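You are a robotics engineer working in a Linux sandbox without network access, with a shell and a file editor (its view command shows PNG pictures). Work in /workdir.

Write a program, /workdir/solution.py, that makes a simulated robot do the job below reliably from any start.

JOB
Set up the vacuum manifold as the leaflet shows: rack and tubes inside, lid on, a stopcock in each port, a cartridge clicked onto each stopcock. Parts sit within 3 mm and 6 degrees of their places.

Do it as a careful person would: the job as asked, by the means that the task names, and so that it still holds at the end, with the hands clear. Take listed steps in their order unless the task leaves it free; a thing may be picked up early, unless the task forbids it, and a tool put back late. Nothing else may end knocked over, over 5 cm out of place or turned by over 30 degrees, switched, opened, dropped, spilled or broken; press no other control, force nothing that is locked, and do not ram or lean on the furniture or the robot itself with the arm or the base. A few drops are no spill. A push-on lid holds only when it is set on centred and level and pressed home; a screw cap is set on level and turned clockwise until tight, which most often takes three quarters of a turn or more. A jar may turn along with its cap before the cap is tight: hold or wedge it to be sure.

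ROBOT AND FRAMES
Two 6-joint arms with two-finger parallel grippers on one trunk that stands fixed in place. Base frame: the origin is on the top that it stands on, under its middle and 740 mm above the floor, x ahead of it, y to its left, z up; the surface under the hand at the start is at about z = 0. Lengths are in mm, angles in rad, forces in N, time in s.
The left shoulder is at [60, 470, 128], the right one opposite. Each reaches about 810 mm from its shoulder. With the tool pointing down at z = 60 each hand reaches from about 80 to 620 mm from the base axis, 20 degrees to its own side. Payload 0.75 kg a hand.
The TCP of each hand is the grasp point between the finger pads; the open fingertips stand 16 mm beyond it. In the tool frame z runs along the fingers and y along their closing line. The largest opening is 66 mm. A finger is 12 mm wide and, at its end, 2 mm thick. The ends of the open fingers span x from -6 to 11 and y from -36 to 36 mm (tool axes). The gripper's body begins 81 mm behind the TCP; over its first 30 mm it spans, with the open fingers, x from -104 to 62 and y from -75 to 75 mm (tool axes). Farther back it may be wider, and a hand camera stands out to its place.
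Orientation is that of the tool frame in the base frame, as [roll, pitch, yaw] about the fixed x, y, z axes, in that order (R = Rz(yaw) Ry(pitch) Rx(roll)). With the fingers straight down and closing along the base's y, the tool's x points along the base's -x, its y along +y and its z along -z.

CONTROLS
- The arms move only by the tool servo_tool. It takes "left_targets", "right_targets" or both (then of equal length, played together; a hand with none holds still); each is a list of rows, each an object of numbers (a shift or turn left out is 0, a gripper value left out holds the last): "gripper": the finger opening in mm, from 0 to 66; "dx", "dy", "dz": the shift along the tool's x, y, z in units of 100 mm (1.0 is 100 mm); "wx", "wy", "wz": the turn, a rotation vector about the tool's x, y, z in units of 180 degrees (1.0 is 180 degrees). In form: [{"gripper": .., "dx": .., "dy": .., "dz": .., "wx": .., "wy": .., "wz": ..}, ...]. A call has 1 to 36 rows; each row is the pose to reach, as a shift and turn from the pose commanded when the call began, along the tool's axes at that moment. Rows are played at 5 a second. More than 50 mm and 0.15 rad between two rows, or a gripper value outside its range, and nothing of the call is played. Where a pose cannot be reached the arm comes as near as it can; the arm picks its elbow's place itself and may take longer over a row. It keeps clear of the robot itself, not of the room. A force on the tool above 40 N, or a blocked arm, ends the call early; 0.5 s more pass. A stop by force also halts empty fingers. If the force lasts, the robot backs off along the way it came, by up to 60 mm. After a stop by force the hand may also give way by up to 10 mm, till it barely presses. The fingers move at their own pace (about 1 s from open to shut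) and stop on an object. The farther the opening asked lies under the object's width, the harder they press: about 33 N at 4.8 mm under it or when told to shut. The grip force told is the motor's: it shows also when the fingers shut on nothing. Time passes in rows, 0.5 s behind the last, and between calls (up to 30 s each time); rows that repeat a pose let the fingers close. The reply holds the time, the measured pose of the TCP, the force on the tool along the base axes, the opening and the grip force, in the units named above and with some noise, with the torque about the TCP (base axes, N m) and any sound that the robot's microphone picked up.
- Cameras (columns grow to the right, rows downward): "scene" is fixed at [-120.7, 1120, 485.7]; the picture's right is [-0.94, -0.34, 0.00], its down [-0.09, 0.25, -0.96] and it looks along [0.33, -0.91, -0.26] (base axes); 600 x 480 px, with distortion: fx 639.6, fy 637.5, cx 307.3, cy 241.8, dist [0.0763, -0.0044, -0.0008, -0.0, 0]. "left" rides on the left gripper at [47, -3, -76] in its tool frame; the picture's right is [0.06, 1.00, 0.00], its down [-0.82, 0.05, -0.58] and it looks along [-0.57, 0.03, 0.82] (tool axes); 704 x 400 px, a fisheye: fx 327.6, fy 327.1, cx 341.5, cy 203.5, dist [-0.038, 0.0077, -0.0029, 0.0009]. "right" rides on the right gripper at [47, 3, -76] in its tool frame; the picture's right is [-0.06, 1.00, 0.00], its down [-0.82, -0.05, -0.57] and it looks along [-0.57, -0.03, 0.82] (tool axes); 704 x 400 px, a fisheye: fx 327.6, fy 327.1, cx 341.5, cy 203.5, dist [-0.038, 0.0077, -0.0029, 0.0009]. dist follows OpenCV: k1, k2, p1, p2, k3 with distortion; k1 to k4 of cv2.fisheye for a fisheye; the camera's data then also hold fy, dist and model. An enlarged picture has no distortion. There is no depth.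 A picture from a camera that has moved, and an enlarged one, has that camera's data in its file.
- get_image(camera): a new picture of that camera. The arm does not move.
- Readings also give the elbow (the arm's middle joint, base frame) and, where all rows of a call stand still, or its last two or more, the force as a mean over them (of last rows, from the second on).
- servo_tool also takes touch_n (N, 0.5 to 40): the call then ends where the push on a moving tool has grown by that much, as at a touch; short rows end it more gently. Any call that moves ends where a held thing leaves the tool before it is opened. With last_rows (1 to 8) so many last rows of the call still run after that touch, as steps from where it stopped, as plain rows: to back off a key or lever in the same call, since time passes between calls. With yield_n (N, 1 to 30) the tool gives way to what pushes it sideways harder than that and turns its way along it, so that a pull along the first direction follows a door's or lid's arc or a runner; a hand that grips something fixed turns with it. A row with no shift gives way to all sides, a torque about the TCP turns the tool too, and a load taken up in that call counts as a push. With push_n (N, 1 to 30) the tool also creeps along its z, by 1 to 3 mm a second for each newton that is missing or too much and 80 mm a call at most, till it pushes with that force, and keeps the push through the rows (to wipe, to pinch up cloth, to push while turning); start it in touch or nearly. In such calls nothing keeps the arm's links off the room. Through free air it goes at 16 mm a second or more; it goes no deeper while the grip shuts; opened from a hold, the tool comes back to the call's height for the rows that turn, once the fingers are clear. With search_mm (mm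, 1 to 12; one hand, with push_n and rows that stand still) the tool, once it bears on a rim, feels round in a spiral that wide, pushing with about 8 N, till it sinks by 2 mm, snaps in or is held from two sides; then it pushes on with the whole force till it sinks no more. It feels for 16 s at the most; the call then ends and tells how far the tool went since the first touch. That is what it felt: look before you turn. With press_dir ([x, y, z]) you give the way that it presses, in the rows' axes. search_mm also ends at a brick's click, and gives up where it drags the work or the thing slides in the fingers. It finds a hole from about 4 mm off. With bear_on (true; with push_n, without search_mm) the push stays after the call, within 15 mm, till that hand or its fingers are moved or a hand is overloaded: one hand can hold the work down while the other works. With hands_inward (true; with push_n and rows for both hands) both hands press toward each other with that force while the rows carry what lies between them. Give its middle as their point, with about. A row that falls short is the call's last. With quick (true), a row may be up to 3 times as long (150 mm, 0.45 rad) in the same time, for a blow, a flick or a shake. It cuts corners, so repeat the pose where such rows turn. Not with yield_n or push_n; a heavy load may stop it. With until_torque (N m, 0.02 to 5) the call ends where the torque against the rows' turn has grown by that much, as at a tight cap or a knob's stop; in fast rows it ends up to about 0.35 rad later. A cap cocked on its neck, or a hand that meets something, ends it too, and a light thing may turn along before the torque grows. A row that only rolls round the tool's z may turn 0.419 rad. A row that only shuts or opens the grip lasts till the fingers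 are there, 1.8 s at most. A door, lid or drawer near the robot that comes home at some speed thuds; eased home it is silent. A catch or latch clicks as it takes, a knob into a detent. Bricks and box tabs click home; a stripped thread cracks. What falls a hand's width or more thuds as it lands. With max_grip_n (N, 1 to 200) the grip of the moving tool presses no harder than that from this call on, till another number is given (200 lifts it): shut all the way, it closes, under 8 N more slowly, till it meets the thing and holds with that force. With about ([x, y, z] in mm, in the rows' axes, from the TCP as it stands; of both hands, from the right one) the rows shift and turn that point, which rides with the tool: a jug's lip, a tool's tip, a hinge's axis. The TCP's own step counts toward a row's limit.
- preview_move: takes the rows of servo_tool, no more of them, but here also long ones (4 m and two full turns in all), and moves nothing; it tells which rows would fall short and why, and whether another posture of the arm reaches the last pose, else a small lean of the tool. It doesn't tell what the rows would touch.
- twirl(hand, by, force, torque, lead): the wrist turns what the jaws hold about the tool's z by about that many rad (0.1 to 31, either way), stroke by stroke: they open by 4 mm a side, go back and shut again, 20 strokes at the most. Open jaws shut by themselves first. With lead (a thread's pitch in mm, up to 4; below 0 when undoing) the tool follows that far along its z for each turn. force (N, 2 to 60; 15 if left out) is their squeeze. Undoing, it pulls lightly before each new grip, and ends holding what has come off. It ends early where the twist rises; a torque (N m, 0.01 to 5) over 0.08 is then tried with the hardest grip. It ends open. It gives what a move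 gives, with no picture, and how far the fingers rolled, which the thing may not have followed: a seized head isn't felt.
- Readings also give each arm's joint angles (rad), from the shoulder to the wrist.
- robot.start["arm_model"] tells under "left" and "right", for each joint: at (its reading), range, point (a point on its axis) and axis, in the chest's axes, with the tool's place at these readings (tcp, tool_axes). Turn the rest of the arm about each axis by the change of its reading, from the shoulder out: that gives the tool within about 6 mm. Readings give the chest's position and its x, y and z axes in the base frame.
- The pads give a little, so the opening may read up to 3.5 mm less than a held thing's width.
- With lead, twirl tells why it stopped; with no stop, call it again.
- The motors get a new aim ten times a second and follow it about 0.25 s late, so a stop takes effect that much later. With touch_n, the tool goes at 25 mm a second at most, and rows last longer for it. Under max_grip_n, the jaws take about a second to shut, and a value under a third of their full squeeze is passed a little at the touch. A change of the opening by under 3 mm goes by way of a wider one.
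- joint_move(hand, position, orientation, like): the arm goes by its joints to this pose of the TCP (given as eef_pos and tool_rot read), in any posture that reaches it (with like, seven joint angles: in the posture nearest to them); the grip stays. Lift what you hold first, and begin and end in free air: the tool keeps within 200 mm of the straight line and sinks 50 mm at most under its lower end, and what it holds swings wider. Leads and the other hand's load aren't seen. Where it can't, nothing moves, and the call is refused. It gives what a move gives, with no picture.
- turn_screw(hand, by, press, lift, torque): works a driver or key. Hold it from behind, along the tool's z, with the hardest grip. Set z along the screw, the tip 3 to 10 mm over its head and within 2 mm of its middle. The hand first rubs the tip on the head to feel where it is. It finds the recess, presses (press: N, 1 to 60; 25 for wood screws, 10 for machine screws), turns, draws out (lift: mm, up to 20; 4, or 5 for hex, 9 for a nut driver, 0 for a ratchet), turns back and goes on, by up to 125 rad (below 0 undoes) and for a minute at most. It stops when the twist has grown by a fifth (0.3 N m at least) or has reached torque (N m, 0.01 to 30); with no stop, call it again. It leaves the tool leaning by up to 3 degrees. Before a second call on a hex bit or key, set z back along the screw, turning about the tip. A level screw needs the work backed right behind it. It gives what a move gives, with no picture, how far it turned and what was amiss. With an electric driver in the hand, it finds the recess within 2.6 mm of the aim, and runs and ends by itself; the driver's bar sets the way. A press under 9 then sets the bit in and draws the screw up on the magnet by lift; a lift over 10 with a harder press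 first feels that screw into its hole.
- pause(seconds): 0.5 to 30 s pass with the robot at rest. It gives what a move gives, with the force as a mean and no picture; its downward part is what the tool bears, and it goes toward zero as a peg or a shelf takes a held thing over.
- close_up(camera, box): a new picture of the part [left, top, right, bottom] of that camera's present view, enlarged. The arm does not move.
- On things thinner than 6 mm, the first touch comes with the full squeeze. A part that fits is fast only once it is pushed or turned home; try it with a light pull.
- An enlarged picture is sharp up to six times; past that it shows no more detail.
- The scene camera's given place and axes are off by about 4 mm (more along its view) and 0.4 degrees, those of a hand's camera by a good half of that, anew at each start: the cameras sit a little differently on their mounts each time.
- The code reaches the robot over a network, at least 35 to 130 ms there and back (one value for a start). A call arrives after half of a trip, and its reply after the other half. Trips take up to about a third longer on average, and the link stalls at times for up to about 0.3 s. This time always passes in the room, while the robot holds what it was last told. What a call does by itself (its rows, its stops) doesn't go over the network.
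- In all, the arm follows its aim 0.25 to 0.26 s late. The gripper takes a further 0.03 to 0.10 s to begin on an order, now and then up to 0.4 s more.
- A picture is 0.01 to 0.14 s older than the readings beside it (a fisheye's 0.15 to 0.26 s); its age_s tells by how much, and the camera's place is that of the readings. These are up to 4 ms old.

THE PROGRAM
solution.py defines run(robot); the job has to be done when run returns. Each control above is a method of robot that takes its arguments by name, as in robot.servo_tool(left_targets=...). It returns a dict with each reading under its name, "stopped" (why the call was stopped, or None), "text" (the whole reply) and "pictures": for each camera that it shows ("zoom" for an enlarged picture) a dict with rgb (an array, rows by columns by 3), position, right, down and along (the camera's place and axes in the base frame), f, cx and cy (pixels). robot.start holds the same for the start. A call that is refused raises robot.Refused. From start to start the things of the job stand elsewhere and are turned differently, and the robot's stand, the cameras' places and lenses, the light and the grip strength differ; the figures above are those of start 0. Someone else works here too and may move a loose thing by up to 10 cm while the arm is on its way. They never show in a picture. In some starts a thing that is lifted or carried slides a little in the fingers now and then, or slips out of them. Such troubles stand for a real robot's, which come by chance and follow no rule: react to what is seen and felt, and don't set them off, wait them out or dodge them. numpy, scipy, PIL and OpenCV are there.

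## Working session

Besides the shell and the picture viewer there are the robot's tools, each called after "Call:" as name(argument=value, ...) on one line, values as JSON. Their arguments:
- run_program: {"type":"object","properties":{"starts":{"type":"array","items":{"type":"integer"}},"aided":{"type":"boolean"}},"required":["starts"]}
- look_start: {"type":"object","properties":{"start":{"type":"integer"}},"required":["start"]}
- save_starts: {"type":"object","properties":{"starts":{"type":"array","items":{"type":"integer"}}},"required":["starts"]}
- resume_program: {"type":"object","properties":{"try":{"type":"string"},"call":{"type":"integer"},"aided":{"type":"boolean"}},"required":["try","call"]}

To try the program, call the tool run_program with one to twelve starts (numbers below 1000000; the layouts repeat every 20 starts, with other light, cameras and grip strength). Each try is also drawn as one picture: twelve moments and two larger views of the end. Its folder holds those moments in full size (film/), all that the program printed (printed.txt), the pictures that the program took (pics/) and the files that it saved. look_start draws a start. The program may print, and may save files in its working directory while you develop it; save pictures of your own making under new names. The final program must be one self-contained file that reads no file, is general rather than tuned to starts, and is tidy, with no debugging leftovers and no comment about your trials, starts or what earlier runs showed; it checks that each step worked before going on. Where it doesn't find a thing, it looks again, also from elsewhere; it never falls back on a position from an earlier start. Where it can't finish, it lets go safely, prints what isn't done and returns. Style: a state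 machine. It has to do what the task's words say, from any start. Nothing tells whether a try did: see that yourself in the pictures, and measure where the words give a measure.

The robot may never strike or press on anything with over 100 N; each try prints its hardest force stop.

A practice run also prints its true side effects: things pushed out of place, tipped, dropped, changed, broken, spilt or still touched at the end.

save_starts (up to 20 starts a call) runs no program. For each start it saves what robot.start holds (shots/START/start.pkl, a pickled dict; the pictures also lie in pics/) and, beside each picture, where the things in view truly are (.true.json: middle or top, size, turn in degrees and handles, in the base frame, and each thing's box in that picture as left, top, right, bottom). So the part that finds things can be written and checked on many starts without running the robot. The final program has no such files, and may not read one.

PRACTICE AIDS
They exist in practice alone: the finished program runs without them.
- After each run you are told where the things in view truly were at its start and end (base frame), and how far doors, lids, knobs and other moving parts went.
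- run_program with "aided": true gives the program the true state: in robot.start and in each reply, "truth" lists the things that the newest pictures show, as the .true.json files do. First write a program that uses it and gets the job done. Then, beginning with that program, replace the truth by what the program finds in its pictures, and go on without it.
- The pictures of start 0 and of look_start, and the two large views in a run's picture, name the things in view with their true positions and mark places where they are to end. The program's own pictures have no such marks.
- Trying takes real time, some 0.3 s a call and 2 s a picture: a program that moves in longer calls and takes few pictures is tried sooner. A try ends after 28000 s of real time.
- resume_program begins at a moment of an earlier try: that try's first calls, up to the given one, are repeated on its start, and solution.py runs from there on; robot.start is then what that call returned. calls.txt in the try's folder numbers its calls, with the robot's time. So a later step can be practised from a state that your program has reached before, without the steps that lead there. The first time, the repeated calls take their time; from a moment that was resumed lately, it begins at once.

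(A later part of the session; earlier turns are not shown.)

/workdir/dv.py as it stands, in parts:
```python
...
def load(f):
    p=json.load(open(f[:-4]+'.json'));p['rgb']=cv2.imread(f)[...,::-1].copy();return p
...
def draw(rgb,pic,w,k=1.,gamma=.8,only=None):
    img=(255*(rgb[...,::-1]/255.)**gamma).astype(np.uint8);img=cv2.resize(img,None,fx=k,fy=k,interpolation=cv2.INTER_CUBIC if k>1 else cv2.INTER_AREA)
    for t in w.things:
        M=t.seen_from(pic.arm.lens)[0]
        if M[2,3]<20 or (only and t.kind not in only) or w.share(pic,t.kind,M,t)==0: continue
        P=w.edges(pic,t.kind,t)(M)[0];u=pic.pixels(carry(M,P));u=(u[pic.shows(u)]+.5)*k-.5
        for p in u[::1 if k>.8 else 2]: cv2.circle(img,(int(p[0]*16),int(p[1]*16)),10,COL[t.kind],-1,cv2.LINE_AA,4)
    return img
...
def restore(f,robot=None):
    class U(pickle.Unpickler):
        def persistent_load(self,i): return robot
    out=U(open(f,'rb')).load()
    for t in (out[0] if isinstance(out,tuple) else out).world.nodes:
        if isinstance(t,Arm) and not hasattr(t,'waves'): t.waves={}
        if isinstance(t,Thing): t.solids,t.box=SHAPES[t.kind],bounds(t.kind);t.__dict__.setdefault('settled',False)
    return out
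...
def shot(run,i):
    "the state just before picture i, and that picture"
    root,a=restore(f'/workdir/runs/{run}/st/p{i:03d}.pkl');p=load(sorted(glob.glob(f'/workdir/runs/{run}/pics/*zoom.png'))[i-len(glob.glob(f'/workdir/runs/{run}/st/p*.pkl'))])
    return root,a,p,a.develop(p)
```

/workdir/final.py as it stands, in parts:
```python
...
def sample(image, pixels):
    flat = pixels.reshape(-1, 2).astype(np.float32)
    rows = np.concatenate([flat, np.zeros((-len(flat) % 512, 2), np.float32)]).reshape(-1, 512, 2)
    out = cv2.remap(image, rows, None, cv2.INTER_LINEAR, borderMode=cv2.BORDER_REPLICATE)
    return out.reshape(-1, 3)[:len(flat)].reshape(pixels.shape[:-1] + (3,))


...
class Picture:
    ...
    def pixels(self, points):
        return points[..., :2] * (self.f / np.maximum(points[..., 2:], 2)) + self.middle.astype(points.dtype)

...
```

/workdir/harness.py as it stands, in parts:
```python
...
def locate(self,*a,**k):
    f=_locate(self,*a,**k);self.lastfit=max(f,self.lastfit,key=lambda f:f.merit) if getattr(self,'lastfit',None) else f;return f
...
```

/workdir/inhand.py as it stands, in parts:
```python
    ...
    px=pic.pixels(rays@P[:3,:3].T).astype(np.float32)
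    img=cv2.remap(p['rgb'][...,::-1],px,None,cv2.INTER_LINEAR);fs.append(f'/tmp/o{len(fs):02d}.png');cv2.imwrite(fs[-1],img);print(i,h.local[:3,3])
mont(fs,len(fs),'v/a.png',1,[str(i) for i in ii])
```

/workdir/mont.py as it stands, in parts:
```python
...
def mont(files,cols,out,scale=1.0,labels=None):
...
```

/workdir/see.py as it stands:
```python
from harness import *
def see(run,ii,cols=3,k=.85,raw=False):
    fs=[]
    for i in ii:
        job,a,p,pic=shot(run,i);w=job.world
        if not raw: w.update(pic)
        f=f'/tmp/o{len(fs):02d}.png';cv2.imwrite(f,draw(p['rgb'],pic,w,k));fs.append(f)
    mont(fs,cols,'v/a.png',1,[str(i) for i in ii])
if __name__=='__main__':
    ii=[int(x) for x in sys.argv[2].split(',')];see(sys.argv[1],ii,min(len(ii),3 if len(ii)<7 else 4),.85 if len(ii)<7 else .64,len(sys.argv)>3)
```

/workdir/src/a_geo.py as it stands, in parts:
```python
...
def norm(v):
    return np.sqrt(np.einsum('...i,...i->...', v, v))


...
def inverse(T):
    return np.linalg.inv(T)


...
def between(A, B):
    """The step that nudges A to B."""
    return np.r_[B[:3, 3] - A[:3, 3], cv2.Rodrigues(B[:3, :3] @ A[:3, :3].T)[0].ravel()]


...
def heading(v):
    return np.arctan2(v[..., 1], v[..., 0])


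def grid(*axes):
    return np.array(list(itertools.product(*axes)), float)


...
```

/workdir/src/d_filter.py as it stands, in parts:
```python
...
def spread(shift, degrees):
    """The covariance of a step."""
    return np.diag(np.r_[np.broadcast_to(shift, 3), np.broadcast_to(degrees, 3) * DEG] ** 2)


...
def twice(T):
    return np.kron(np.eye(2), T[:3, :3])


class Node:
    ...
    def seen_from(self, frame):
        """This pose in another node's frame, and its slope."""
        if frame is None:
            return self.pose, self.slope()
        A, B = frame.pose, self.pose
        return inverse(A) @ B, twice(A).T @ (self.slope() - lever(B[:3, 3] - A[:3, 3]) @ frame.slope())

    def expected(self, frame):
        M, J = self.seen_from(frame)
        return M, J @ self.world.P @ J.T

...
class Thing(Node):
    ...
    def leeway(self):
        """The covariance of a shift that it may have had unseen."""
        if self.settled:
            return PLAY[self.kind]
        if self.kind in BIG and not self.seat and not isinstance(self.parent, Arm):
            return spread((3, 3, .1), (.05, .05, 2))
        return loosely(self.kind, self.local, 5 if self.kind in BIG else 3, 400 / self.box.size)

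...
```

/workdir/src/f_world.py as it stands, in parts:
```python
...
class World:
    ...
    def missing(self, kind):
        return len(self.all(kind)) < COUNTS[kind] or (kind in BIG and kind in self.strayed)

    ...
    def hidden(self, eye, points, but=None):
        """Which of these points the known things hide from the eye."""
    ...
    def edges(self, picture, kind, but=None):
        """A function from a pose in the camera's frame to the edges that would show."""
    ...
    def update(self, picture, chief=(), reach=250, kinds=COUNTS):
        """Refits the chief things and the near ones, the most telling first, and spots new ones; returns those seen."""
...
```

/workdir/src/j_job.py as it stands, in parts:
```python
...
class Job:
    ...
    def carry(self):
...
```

View /workdir/v/a.png

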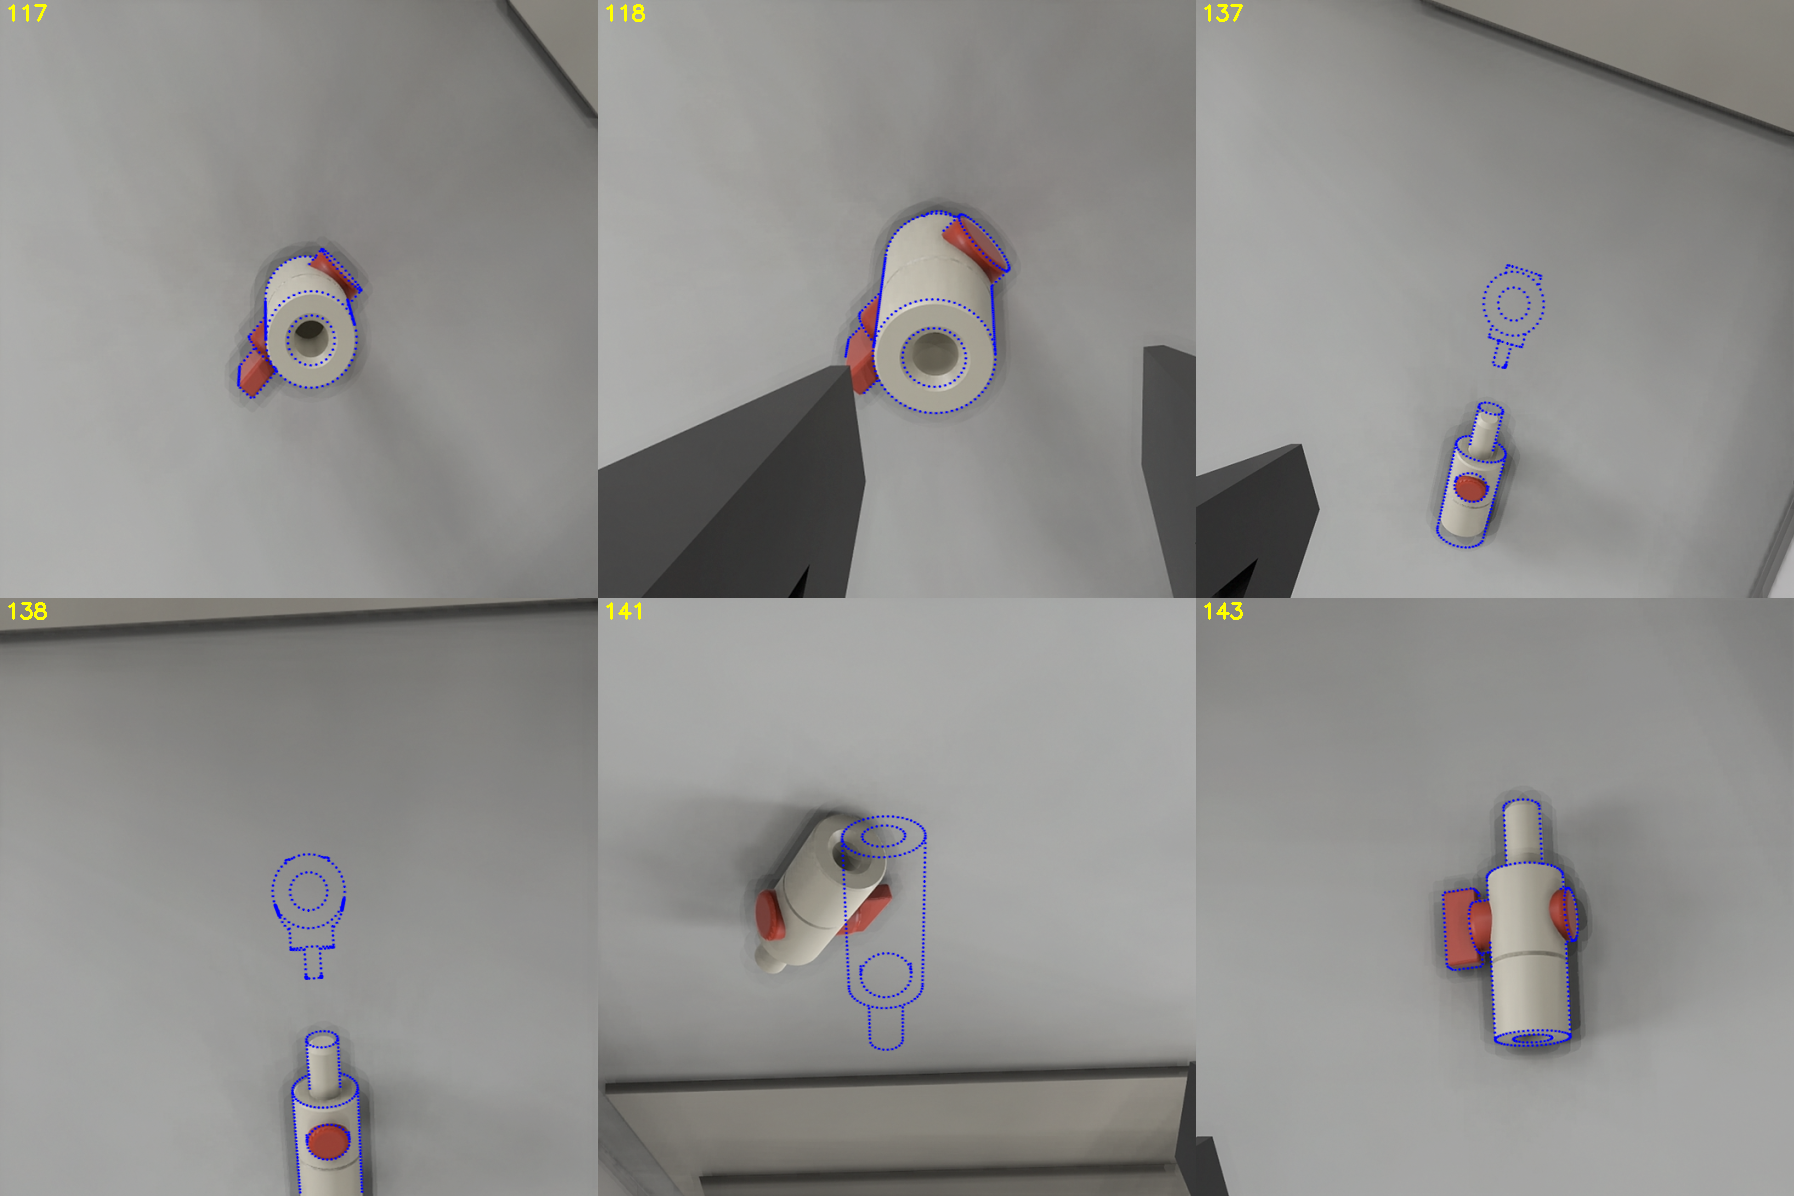

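View /workdir/runs/034_start118/film/10_1080s.png

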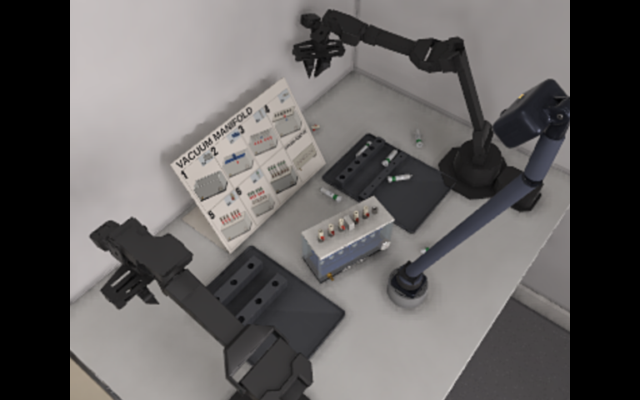

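```bash
cd /workdir; cat > q.py <<'EOF'
from harness import *
import sys
for d in sorted(glob.glob('runs/03[234]*')):
    try: job=restore(d+'/st/end.pkl') if 0 else None
    except Exception: pass
    W=pickle.load(open(d+'/world.pkl','rb'))
    L=[T for k,T in W if k=='leaflet']
    fs=sorted(glob.glob(d+'/st/c*.pkl'));job=restore(fs[-1])[0];l=job.world.the('leaflet')
    print(d,[ (T[:2,3].round(0).tolist(),round(heading(T[:3,0])/DEG,1)) for T in L+[l.pose]])
EOF
python q.py; grep -n "leafl" runs/034_start118/log.txt | cut -c1-200 | head -20
```

```text
runs/032_start100 [([487.0, 16.0], np.float64(-89.9)), ([486.0, 17.0], np.float64(-90.2))]
runs/032_start101 [([532.0, -3.0], np.float64(-89.8)), ([532.0, -6.0], np.float64(-89.9))]
runs/032_start102 [([530.0, -5.0], np.float64(-90.2)), ([530.0, -6.0], np.float64(-90.0))]
runs/032_start103 [([533.0, -19.0], np.float64(-91.2)), ([536.0, -20.0], np.float64(-91.3))]
runs/032_start104 [([530.0, -3.0], np.float64(-90.8)), ([529.0, -7.0], np.float64(-90.4))]
runs/032_start105 [([481.0, -12.0], np.float64(-88.8)), ([482.0, -10.0], np.float64(-88.7))]
runs/032_start107 [([532.0, -7.0], np.float64(-90.2)), ([532.0, -6.0], np.float64(-90.0))]
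runs/032_start108 [([583.0, -52.0], np.float64(-89.5)), ([582.0, -49.0], np.float64(-89.3))]
runs/033_start106 [([584.0, -54.0], np.float64(-90.4)), ([582.0, -57.0], np.float64(-90.4))]
runs/033_start109 [([474.0, -7.0], np.float64(-90.5)), ([474.0, -7.0], np.float64(-90.6))]
runs/033_start110 [([525.0, -4.0], np.float64(-89.6)), ([526.0, -3.0], np.float64(-89.6))]
runs/033_start111 [([528.0, 1.0], np.float64(-89.5)), ([528.0, 0.0], np.float64(-89.5))]
runs/033_start112 [([515.0, 30.0], np.float64(-89.5)), ([515.0, 30.0], np.float64(-89.7))]
runs/033_start113 [([527.0, -2.0], np.float64(-90.0)), ([528.0, -2.0], np.float64(-90.2))]
runs/033_start114 [([530.0, -9.0], np.float64(-90.3)), ([531.0, -8.0], np.float64(-90.3))]
runs/033_start115 [([583.0, -58.0], np.float64(-90.3)), ([583.0, -58.0], np.float64(-90.3))]
runs/034_start116 [([526.0, -5.0], np.float64(-89.6)), ([527.0, -3.0], np.float64(-89.5))]
runs/034_start117 [([481.0, -18.0], np.float64(-90.1)), ([481.0, -18.0], np.float64(-90.0))]
runs/034_start118 [([434.0, -12.0], np.float64(-90.9)), ([433.0, -10.0], np.float64(-90.8))]
runs/034_start119 [([526.0, -6.0], np.float64(-90.8)), ([526.0, -6.0], np.float64(-90.7))]
runs/034_start120 [([494.0, 9.0], np.float64(-91.0)), ([487.0, 18.0], np.float64(-90.7))]
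runs/034_start121 [([530.0, -4.0], np.float64(-89.9)), ([532.0, -4.0], np.float64(-89.9))]
runs/034_start122 [([529.0, -8.0], np.float64(-90.1)), ([531.0, -7.0], np.float64(-90.1))]
runs/034_start123 [([533.0, -22.0], np.float64(-91.2)), ([534.0, -19.0], np.float64(-91.2))]
10:c23 p8 100s survey tank+8 pT+7 lid-5(c0.5l0.6s0) rack+6 tT+8 NEW:leafl64
```

```bash
cd /workdir; cat > q.py <<'EOF'
from harness import *
job=restore('runs/034_start118/st/c0418.pkl')[0];L=job.world.the('leaflet');a=job.arms[1]
for i,p in enumerate([8,7,6,5,4,3]):
    job2,a2,pp,pic=shot('034_start118',p)
    w=job2.world
    if not w.the('leaflet'): w.add('leaflet',None,L.pose,spread(1,1))
    cv2.imwrite(f'/tmp/o{i:02d}.png',draw(pp['rgb'],pic,w,.85,only=('leaflet','parts tray','tank')))
mont([f'/tmp/o{i:02d}.png' for i in range(6)],3,'v/a.png',1,[str(i) for i in [8,7,6,5,4,3]])
EOF
python q.py
```

```text
(no output)
```

View /workdir/v/a.png

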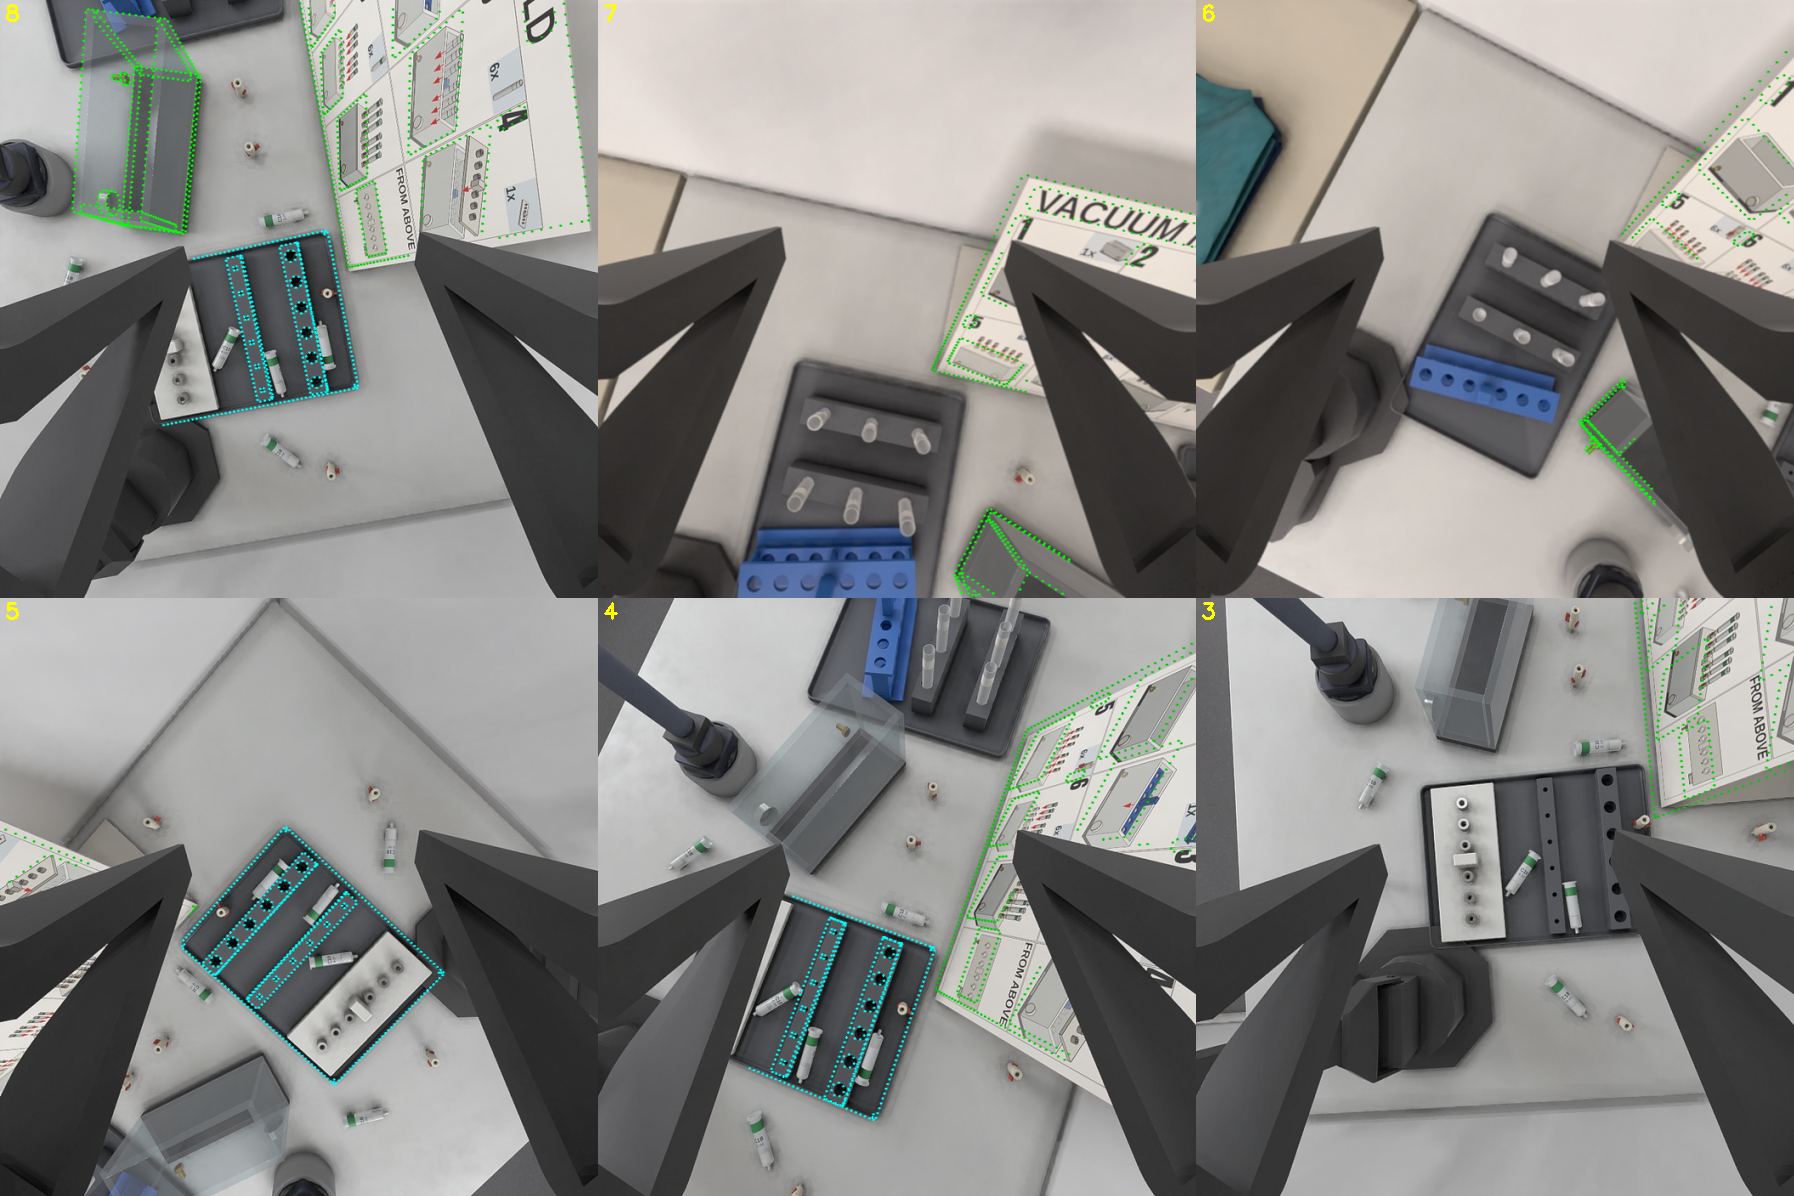

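```bash
cd /workdir; cat > wall.py <<'EOF'
from harness import *
import re
def seam(w,picture):
    C=picture.arm.lens.pose
    xs,ys=np.arange(560,900,2.),np.arange(-560,560,20.)
    points=grid(xs,ys,[0]);seen=carry(inverse(C),points);at=picture.pixels(seen)
    shows=picture.shows(at)&(seen[:,2]>50)&~w.hidden(C[:3,3],points)
    light=np.where(shows,np.log(sample(picture.levels[0],at)[:,0]+15),np.nan).reshape(len(xs),-1)
    dark=np.minimum(light[:-12],light[12:])-light[6:-6]
    n=np.isfinite(dark).sum(1)
    score=np.nansum(np.tanh(dark/.15),1)/(n+4)
    return xs[6:-6],score,n
if __name__=='__main__':
  for d in sorted(glob.glob('runs/03[234]*')):
    run=d[5:];o=[]
    ps=[int(l.split()[1][1:]) for l in open(d+'/log.txt') if re.match(r'c\d+ p\d+ \d+s survey',l)][:14]
    for p in ps[-6:]:
        job,a,pp,pic=shot(run,p);w=job.world
        w.update(pic,(),900,[k for k in BIG if not w.missing(k)])
        xs,sc,n=seam(w,pic);i=sc.argmax();far=np.abs(xs-xs[i])>20
        if n.max()>4: o.append(f'{xs[i]:.0f}:{sc[i]:.2f}/{sc[far].max():.2f}(n{n[i]})')
    W=pickle.load(open(d+'/world.pkl','rb'))
    print(run,[round(T[0,3]) for k,T in W if k in('leaflet',)],[round(T[0,3]) for k,T in W if k in('parts tray',)],' '.join(o),flush=True)
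EOF
OMP_NUM_THREADS=1 python wall.py
```

```text
032_start100 [487] [299] 690:0.82/-0.01(n23) 704:0.77/0.00(n22) 692:0.72/0.00(n19) 694:0.70/0.00(n11) 696:0.76/0.00(n16)
032_start101 [532] [349] 652:0.02/0.00(n4) 746:0.67/-0.04(n31) 750:0.64/-0.03(n29) 748:0.80/-0.01(n17)
032_start102 [530] [344] 744:0.81/0.08(n20) 742:0.15/0.01(n1) 742:0.71/0.07(n18) 744:0.81/-0.00(n25) 744:0.78/0.08(n17)
032_start103 [533] [345] 748:0.78/-0.01(n22) 742:0.74/0.04(n12) 740:0.24/-0.00(n8) 746:0.68/-0.02(n24) 742:0.43/0.00(n3)
032_start104 [530] [342] 746:0.45/0.07(n32) 748:0.54/0.00(n5) 744:0.81/-0.01(n22) 742:0.81/-0.01(n22) 742:0.75/-0.00(n23)
032_start105 [481] [294] 698:0.77/0.00(n15) 680:0.00/0.00(n0) 694:0.67/-0.03(n14) 690:0.82/-0.01(n27) 690:0.42/0.01(n12) 690:0.80/-0.01(n19)
032_start107 [532] [349] 746:0.50/0.06(n5) 748:0.81/0.01(n23) 638:0.00/0.00(n7) 748:0.77/-0.01(n15) 746:0.78/0.01(n16)
032_start108 [583] [402] 710:0.01/0.00(n1) 800:0.70/-0.02(n19) 584:0.03/0.00(n3) 782:0.49/0.06(n10) 788:0.58/0.00(n14) 794:0.39/0.03(n47)
033_start106 [584] [398] 572:0.09/0.00(n6)
033_start109 [474] [289] 694:0.71/0.00(n11) 686:0.78/0.00(n16) 692:0.77/-0.01(n29) 686:0.82/-0.00(n21) 686:0.79/-0.02(n28)
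033_start110 [525] [345] 744:0.80/-0.00(n20) 746:0.79/-0.01(n22) 740:0.77/-0.01(n16) 672:0.01/0.00(n2)
033_start111 [528] [346] 742:0.68/0.00(n9) 746:0.81/-0.02(n25) 746:0.67/-0.02(n14) 742:0.74/-0.01(n23)
033_start112 [515] [342] 586:0.01/0.00(n4) 744:0.72/0.00(n11) 742:0.82/0.00(n20) 738:0.81/-0.01(n21) 580:0.01/0.00(n5)
033_start113 [527] [345] 748:0.76/-0.00(n15) 742:0.72/0.00(n13) 638:0.01/0.00(n1) 742:0.59/-0.05(n19) 744:0.83/-0.02(n22)
033_start114 [530] [344] 738:0.24/0.06(n2) 740:0.82/-0.01(n26) 640:0.00/0.00(n0) 746:0.67/0.01(n10) 734:0.74/0.03(n18)
033_start115 [583] [398] 796:0.78/0.03(n17) 796:0.68/-0.00(n17) 748:0.00/0.00(n6) 800:0.81/0.02(n18)
034_start116 [526] [339] 714:0.17/0.13(n29) 738:0.73/0.01(n20) 748:0.73/0.03(n20) 742:0.58/0.09(n6) 742:0.79/-0.01(n21)
034_start117 [481] [294] 690:0.77/-0.02(n15) 690:0.72/-0.00(n11) 690:0.74/-0.02(n13) 690:0.30/-0.00(n17) 690:0.82/-0.03(n24)
034_start118 [434] [247] 634:0.26/0.18(n2) 640:0.11/0.00(n20) 644:0.80/0.02(n23) 648:0.63/0.12(n28) 646:0.79/0.17(n21) 726:0.16/0.10(n17)
034_start119 [526] [339] 736:0.08/0.00(n2) 742:0.84/-0.01(n25) 742:0.77/0.00(n14) 734:0.75/-0.01(n18) 736:0.72/-0.00(n17)
034_start120 [494] [305] 716:0.58/0.00(n6) 698:0.81/-0.00(n23) 700:0.80/0.03(n20) 708:0.80/-0.01(n19) 654:0.00/0.00(n0)
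034_start121 [530] [346] 742:0.64/-0.00(n14) 742:0.42/0.00(n6) 588:0.00/0.00(n0) 744:0.79/0.03(n21) 748:0.60/0.00(n6) 746:0.59/0.04(n6)
034_start122 [529] [346] 744:0.67/0.04(n14) 596:0.09/0.07(n10) 642:0.19/0.15(n29) 632:0.01/0.00(n1) 744:0.62/0.11(n12)
034_start123 [533] [344] 742:0.76/0.04(n15) 748:0.39/-0.03(n21)
```

```bash
cd /workdir; grep -v TEXT runs/034_start116/log.txt | tail -62 | head -24 | cut -c1-200; echo; grep -v TEXT runs/034_start117/log.txt | grep -n -B8 -A8 "missed its seat" | head -120 | cut -c1-200
```

```text
!! choose: no way to move a cartridge
c511 p162 1282s choose cpu9 
c511 p162 1282s recover 
c511 p162 1282s search 
!! choose: no way to move a cartridge
c511 p162 1282s choose cpu9 
c511 p162 1282s recover 
c511 p162 1282s search 
!! choose: no way to move a cartridge
c511 p162 1282s choose cpu10 
c511 p162 1282s recover 
c511 p162 1282s search 
!! choose: no way to move a cartridge
c511 p162 1282s choose cpu9 
c511 p162 1282s recover 
c511 p162 1282s search 
!! choose: no way to move a cartridge
c511 p162 1282s choose cpu9 
c511 p162 1282s recover 
c511 p162 1282s search 
!! choose: no way to move a cartridge
c511 p162 1282s choose cpu8 
c511 p162 1282s recover 
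c511 p162 1282s search 

130-c275 p92 683s choose == stopcock at (433.0 -178.3 20.1) right cost 2.9 tilt 0 seat (22.0 0.0 18.8) cpu6 
131-c275 p92 703s approach (-3.0 -0.6 68.4)(0.5 -0.6 0.6) gap 22.1 stopc+8
132-c280 p93 706s close_in (-0.3 -0.9 24.1)(0.1 0.2 0.1) gap 22.1 stopc+8
133-c282 p94 711s grasp (-0.8 0.2 0.0)(-0.4 -0.2 0.0) gap 11.5 
134-c284 p94 715s lift (-0.8 0.2 0.0)(-0.4 -0.2 0.0) gap 11.5 stopc*-6(c0.2l0.4s0) stopc*-7(c0.2l0.5s0)
135-c287 p96 728s carry (-0.3 0.5 27.1)(-0.2 -0.1 0.2) stopc*-5(c0.2l0.3s0) lid+8
136-c290 p97 731s align (-0.2 0.6 18.9)(-0.1 -0.0 0.1) stopc*-6(c0.3l0.4s0) lid+7
137-c292 p98 740s insert (-1.0 -0.4 1.3)(-0.1 0.4 0.1) 
138:!! press: the stopcock has missed its seat
139-c294 p98 743s press (8.8 2.4 -0.7)(4.2 -24.5 -4.0) stopc*+6 lid+6
140-c297 p99 746s recover 
141-c298 p99 749s lift (-9.3 2.4 -0.5)(-4.8 -24.8 4.3) gap 11.5 stopc*-5(c0.5l0.2s0) lid+6 stopc*-5(c0.0l0.0s0) lid+8
142-c301 p101 758s carry (1.3 1.3 27.2)(-0.3 -0.0 -0.0) lid+9 stopc*-5(c0.0l0.0s0) lid+8
143-c305 p103 762s align (-0.3 2.5 24.2)(0.1 0.4 0.0) stopc*-5(c0.0l0.0s0) lid+8
144-c307 p104 773s insert (1.0 0.4 6.9)(0.3 0.6 -0.0) 
145:!! press: the stopcock has missed its seat
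146-c311 p104 776s press (10.0 2.4 0.9)(-0.3 -0.7 0.0) stopc*-6(c0.0l0.1s0) lid+7
147-c314 p105 779s recover 
148-c315 p105 782s lift (-9.4 2.4 -0.2)(-4.8 -24.9 4.3) gap 11.4 stopc*-6(c0.1l0.1s1) lid+6 stopc*-6(c0.0l0.1s1) lid+6
149-c318 p107 792s carry (-0.2 2.2 29.2)(0.2 0.1 0.1) stopc*-7(c0.7l0.0s0) lid+9 stopc*-6(c0.0l0.0s0) lid+6
150-c322 p109 795s align (0.0 0.7 19.8)(0.0 0.1 0.1) stopc*-5(c0.0l0.1s1)
151-c324 p110 806s insert (5.9 3.2 -0.8)(0.1 -0.8 -0.1) 
152:!! press: the stopcock has missed its seat
153-c328 p110 810s press (9.2 4.0 -4.8)(-0.3 -1.4 -0.0) stopc*-5(c0.1l0.1s0)
154-c331 p111 813s recover 
155-c332 p111 816s lift (-9.4 2.3 -0.1)(-4.8 -24.9 4.3) gap 11.4 stopc*-5(c0.1l0.1s0) stopc*-5(c0.0l0.1s0) lid+6
156-c335 p113 825s carry (-1.2 6.9 30.0)(-0.2 0.1 -0.3) lid+8 stopc*-6(c0.9l0.2s6)
157-c339 p115 829s align (1.3 2.1 18.2)(-0.0 -0.1 0.0) stopc*-6(c0.9l0.3s6)
158-c341 p116 838s insert (-1.3 0.8 4.9)(-0.1 0.7 -0.4) 
159:!! press: the stopcock has missed its seat
160-c343 p116 841s press (5.0 0.9 -7.8)(-0.3 -1.2 0.2) stopc*-4(c0.7l0.1s10)
161-c346 p117 844s recover 
162-c347 p117 848s lift (-9.4 2.3 -0.1)(-4.8 -24.9 4.3) gap 11.4 stopc*-5(c0.7l0.2s5) stopc*-4(c0.5l0.1s4) lid+6
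163-c350 p119 857s carry (-2.6 -1.4 30.7)(-0.1 0.2 0.0) lid+8 stopc*-4(c0.4l0.1s2) lid+6
164-c354 p121 861s align (2.0 -0.5 19.8)(-0.3 -0.1 0.3) stopc*-5(c0.3l0.2s2) lid+7
165-c356 p122 869s insert (-1.3 0.4 0.2)(-0.3 0.0 -0.1) 
166:!! press: the stopcock has missed its seat
167-c358 p122 872s press (5.4 -0.9 -9.5)(-1.0 -1.6 0.3) stopc*-5(c0.1l0.1s0) lid+7
168-c361 p123 876s recover 
169-c362 p123 879s lift (-9.3 2.3 -0.0)(-4.8 -24.9 4.3) gap 11.4 stopc*-4(c0.8l0.1s4) stopc*-5(c0.2l0.2s5) lid+7
170-c365 p125 888s carry (1.8 2.3 29.2)(0.1 0.1 0.1) stopc*+6 lid+8 stopc*-4(c0.7l0.2s0) lid+7
171-c369 p127 892s align (1.1 2.8 19.1)(0.0 -0.0 0.0) stopc*-5(c0.6l0.1s3) lid+6
172-c371 p128 900s insert (0.9 -0.2 3.3)(0.1 0.1 0.4) 
173:!! press: the stopcock has missed its seat
174-c373 p128 903s press (5.3 1.7 -9.8)(-0.4 -1.7 0.4) stopc*-4(c0.3l0.1s0)
175-c376 p129 906s recover 
176-c377 p129 910s lift (-1.4 5.7 1.4)(-20.7 -17.9 -3.6) gap 11.3 stopc*-4(c0.4l0.3s1) lid+8 stopc*-5(c0.4l0.2s1) lid+7
177-c380 p131 918s carry (4.2 4.4 28.9)(-0.2 0.2 -0.1) lid+8 tank+8 stopc*-5(c0.4l0.2s1) lid+7
178-c384 p133 922s align (1.5 2.2 19.0)(-0.1 -0.0 -0.2) stopc*-4(c0.4l0.1s2) lid+6
179-c386 p134 931s insert (0.1 0.4 0.9)(0.1 0.2 0.1) 
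180:!! press: the stopcock has missed its seat
181-c388 p134 934s press (6.2 2.9 -10.5)(-0.3 -1.7 0.3) stopc*-4(c0.4l0.1s0)
182-c391 p135 938s recover 
183-c392 p135 941s lift (-1.4 5.6 1.4)(-20.7 -17.9 -3.6) gap 11.1 stopc*-5(c0.6l0.3s1) lid+7 stopc*-3(c0.1l0.0s2) lid+7
184-c395 p137 949s carry (-23.0 -33.7 50.8)(0.6 1.9 2.9) 
185-c397 p138 954s find_owner NEW:parts74
186-c399 p139 962s carry (0.3 0.6 28.7)(0.2 -0.2 0.0) pT+8 stopc*-4(c0.2l0.2s4) pT+7
187-c403 p141 966s align (1.7 -0.1 19.9)(-0.0 -0.2 0.1) stopc*-4(c0.4l0.3s1) pT+6
188-c405 p142 975s insert (0.7 -1.3 0.6)(0.1 -0.1 0.1) 
```

```bash
cd /workdir; python see.py 034_start117 92,93,94,95,96,97,98,99; grep -v TEXT runs/034_start117/log.txt | sed -n '188,215p' | cut -c1-200
```

```text
c405 p142 975s insert (0.7 -1.3 0.6)(0.1 -0.1 0.1) 
c407 p142 978s press (2.2 -1.3 0.5)(0.1 -0.2 0.0) stopc*-4(c0.2l0.1s1) pT+7
c410 p143 985s release (1.5 -1.3 1.0)(0.1 -0.3 -0.0) 
c412 p143 985s check (1.6 -1.3 1.1)(0.1 -0.3 -0.0) stopc-3(c0.1l0.0s8) pT+9 stopc-2(c0.0l0.0s6) stopc+6 cartr+6 pT+8
!! miss: the stopcock did not show where it was
c414 p145 994s miss stopc-3(c0.0l0.0s4) stopc+7 cartr+8 cartr+8
c417 p146 994s recover 
c417 p146 1001s search 
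c419 p147 1001s search 
c419 p147 1001s choose == stopcock at (352.0 -372.4 7.3) right cost 18.5 tilt 75 seat (52.0 0.0 18.8) cpu7 
c419 p147 1018s approach (-0.3 0.4 70.0)(0.9 -0.1 0.4) gap 22.9 stopc+9
c423 p148 1021s close_in (0.5 -2.9 24.9)(0.4 -0.2 -0.1) gap 22.9 stopc+9
c425 p149 1026s grasp (1.1 -0.1 0.3)(0.1 -0.1 -0.1) gap 10.8 
c427 p149 1031s lift (2.2 -0.1 0.2)(2.1 0.1 0.6) gap 10.8 stopc*+9
c429 p150 1039s carry (-2.6 0.0 25.9)(-0.6 2.1 -0.3) stopc*+8 lid+8
c431 p151 1043s align (0.6 0.0 19.3)(0.2 -0.2 0.1) stopc*+9 lid+8
c433 p152 1050s insert (-0.8 -0.4 1.3)(-0.3 0.2 -0.0) 
c435 p152 1054s press (1.0 -0.4 0.0)(0.2 0.0 0.2) stopc*+9 lid+8
c438 p153 1060s release (-0.1 -0.7 1.1)(0.2 -0.0 0.4) 
c440 p153 1060s check (-0.1 -0.5 0.0)(0.7 -0.4 0.6) lid+7 stopc+9
c441 p154 1060s choose == stopcock at (274.7 -228.6 22.2) right cost 2.7 tilt 0 seat (22.0 0.0 18.8) cpu6 
c441 p154 1078s approach (-2.3 1.9 68.7)(0.3 -0.2 0.2) gap 22.7 stopc+8 cartr+9
c445 p155 1080s close_in (-0.5 0.0 24.5)(-0.0 -0.1 0.3) gap 22.7 stopc+8
c447 p156 1086s grasp (-0.6 0.2 0.6)(-0.3 -0.3 0.1) gap 10.7 
c449 p156 1090s lift (0.3 -1.0 0.1)(1.7 0.1 3.5) gap 10.7 stopc*+8
c451 p157 1096s carry (-1.2 -2.4 32.2)(0.1 0.2 0.3) stopc*+7 lid+6
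c453 p158 1100s align (-0.4 -0.4 20.4)(-0.1 0.1 0.1) stopc*+8
c455 p159 1110s insert (1.5 -1.5 0.7)(-0.3 -0.4 0.1) 
```

View /workdir/v/a.png

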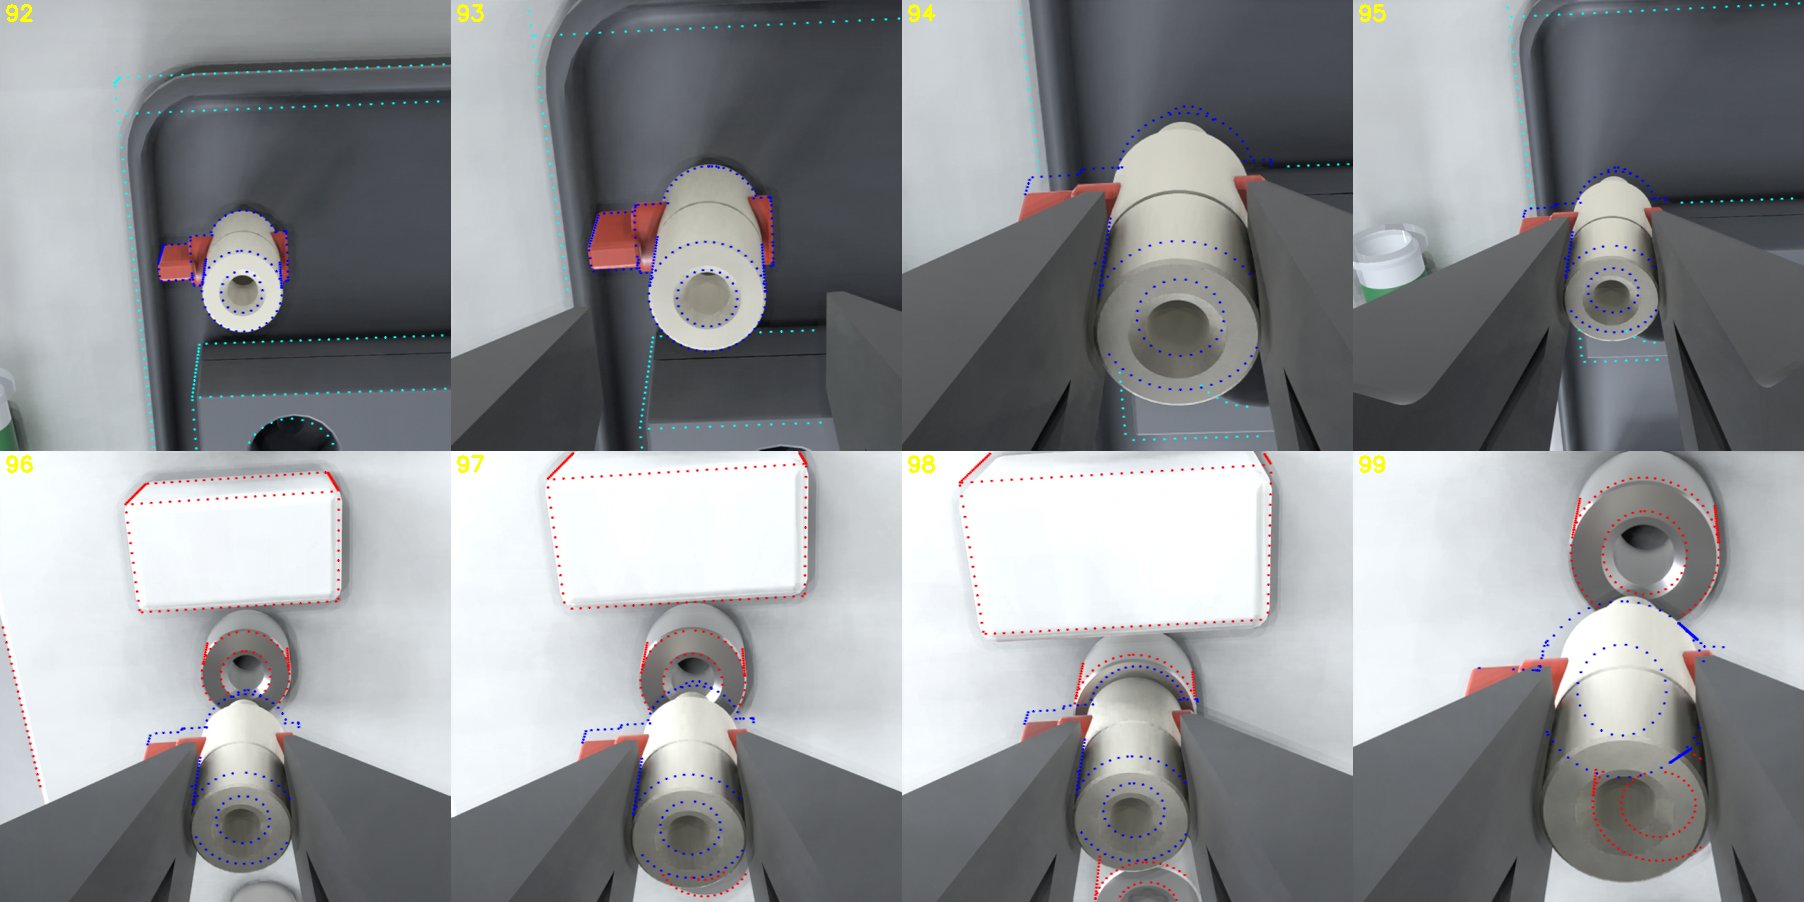

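```bash
cd /workdir; cat > q.py <<'EOF'
from harness import *
fs=[]
for i in (94,95,97,98):
    job,a,p,pic=shot('034_start117',i);w=job.world;part=job.move.part
    for extra in (0,1):
        axes=twice(part.seen_from(a.lens)[0]@inverse(part.local))
        f=w.locate(pic,part,axes@part.leeway()@axes.T*extra,4 if extra else 2)
        d=between(part.local,a.lens.local@f.M)
        print(i,extra,f.count,round(f.matched,2),round(f.colour,2),round(f.least,2),round(f.merit,2),round(f.surprise),d[:3],d[3:]/DEG,'gap',a.gap, np.sqrt(part.expected(a.lens)[1].diagonal()))
        img=p['rgb'][...,::-1].copy();img[~pic.free]=img[~pic.free]*.6+np.array([80,0,0])
        P,T,S,C=w.edges(pic,part.kind,part)(f.M);u=pic.pixels(carry(f.M,P));k=pic.shows(u)
        for q,c in zip(u[k],C[k]): cv2.circle(img,(int(q[0]*16),int(q[1]*16)),20,(0,255,0) if norm(c[1:])>.35 else (255,0,0),-1,cv2.LINE_AA,4)
        fs.append(f'/tmp/o{len(fs):02d}.png');cv2.imwrite(fs[-1],cv2.resize(img,None,fx=.68,fy=.68))
mont(fs,4,'v/a.png',1,[str(i) for i in range(len(fs))])
EOF
python q.py
```

```text
94 0 216 0.56 0.28 0.37 0.61 2 [-1.38 -0.72 -0.15] [ 0.89 -0.05  0.41] gap 11.5 [0.98 1.62 1.55 0.06 0.04 0.05]
94 1 216 0.58 0.21 0.38 0.63 0 [-1.47 -0.76  0.22] [ 0.92  0.2  -0.01] gap 11.5 [0.98 1.62 1.55 0.06 0.04 0.05]
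95 0 160 0.65 0.25 0.54 0.67 0 [-1.14 -0.85 -0.62] [1.42 0.01 0.69] gap 11.5 [4.14 3.89 3.3  0.2  0.19 0.2 ]
95 1 160 0.65 0.25 0.54 0.67 0 [-1.12 -0.85 -0.69] [1.43 0.01 0.67] gap 11.5 [4.14 3.89 3.3  0.2  0.19 0.2 ]
97 0 192 0.56 0.26 0.38 0.59 0 [-1.46 -0.67 -0.03] [ 0.57 -0.3  -0.16] gap 11.5 [4.14 3.89 3.3  0.2  0.19 0.2 ]
97 1 193 0.57 0.26 0.38 0.6 0 [-1.47 -0.68  0.01] [ 0.58 -0.29 -0.2 ] gap 11.5 [4.14 3.89 3.3  0.2  0.19 0.2 ]
98 0 225 0.44 0.14 0.03 0.46 0 [ 1.78  0.68 -0.6 ] [-1.94  4.69 -3.28] gap 11.5 [4.14 3.89 3.3  0.2  0.19 0.2 ]
98 1 223 0.44 0.12 0.05 0.47 0 [ 1.9   0.71 -0.72] [-2.08  4.72 -5.93] gap 11.5 [4.14 3.89 3.3  0.2  0.19 0.2 ]
```

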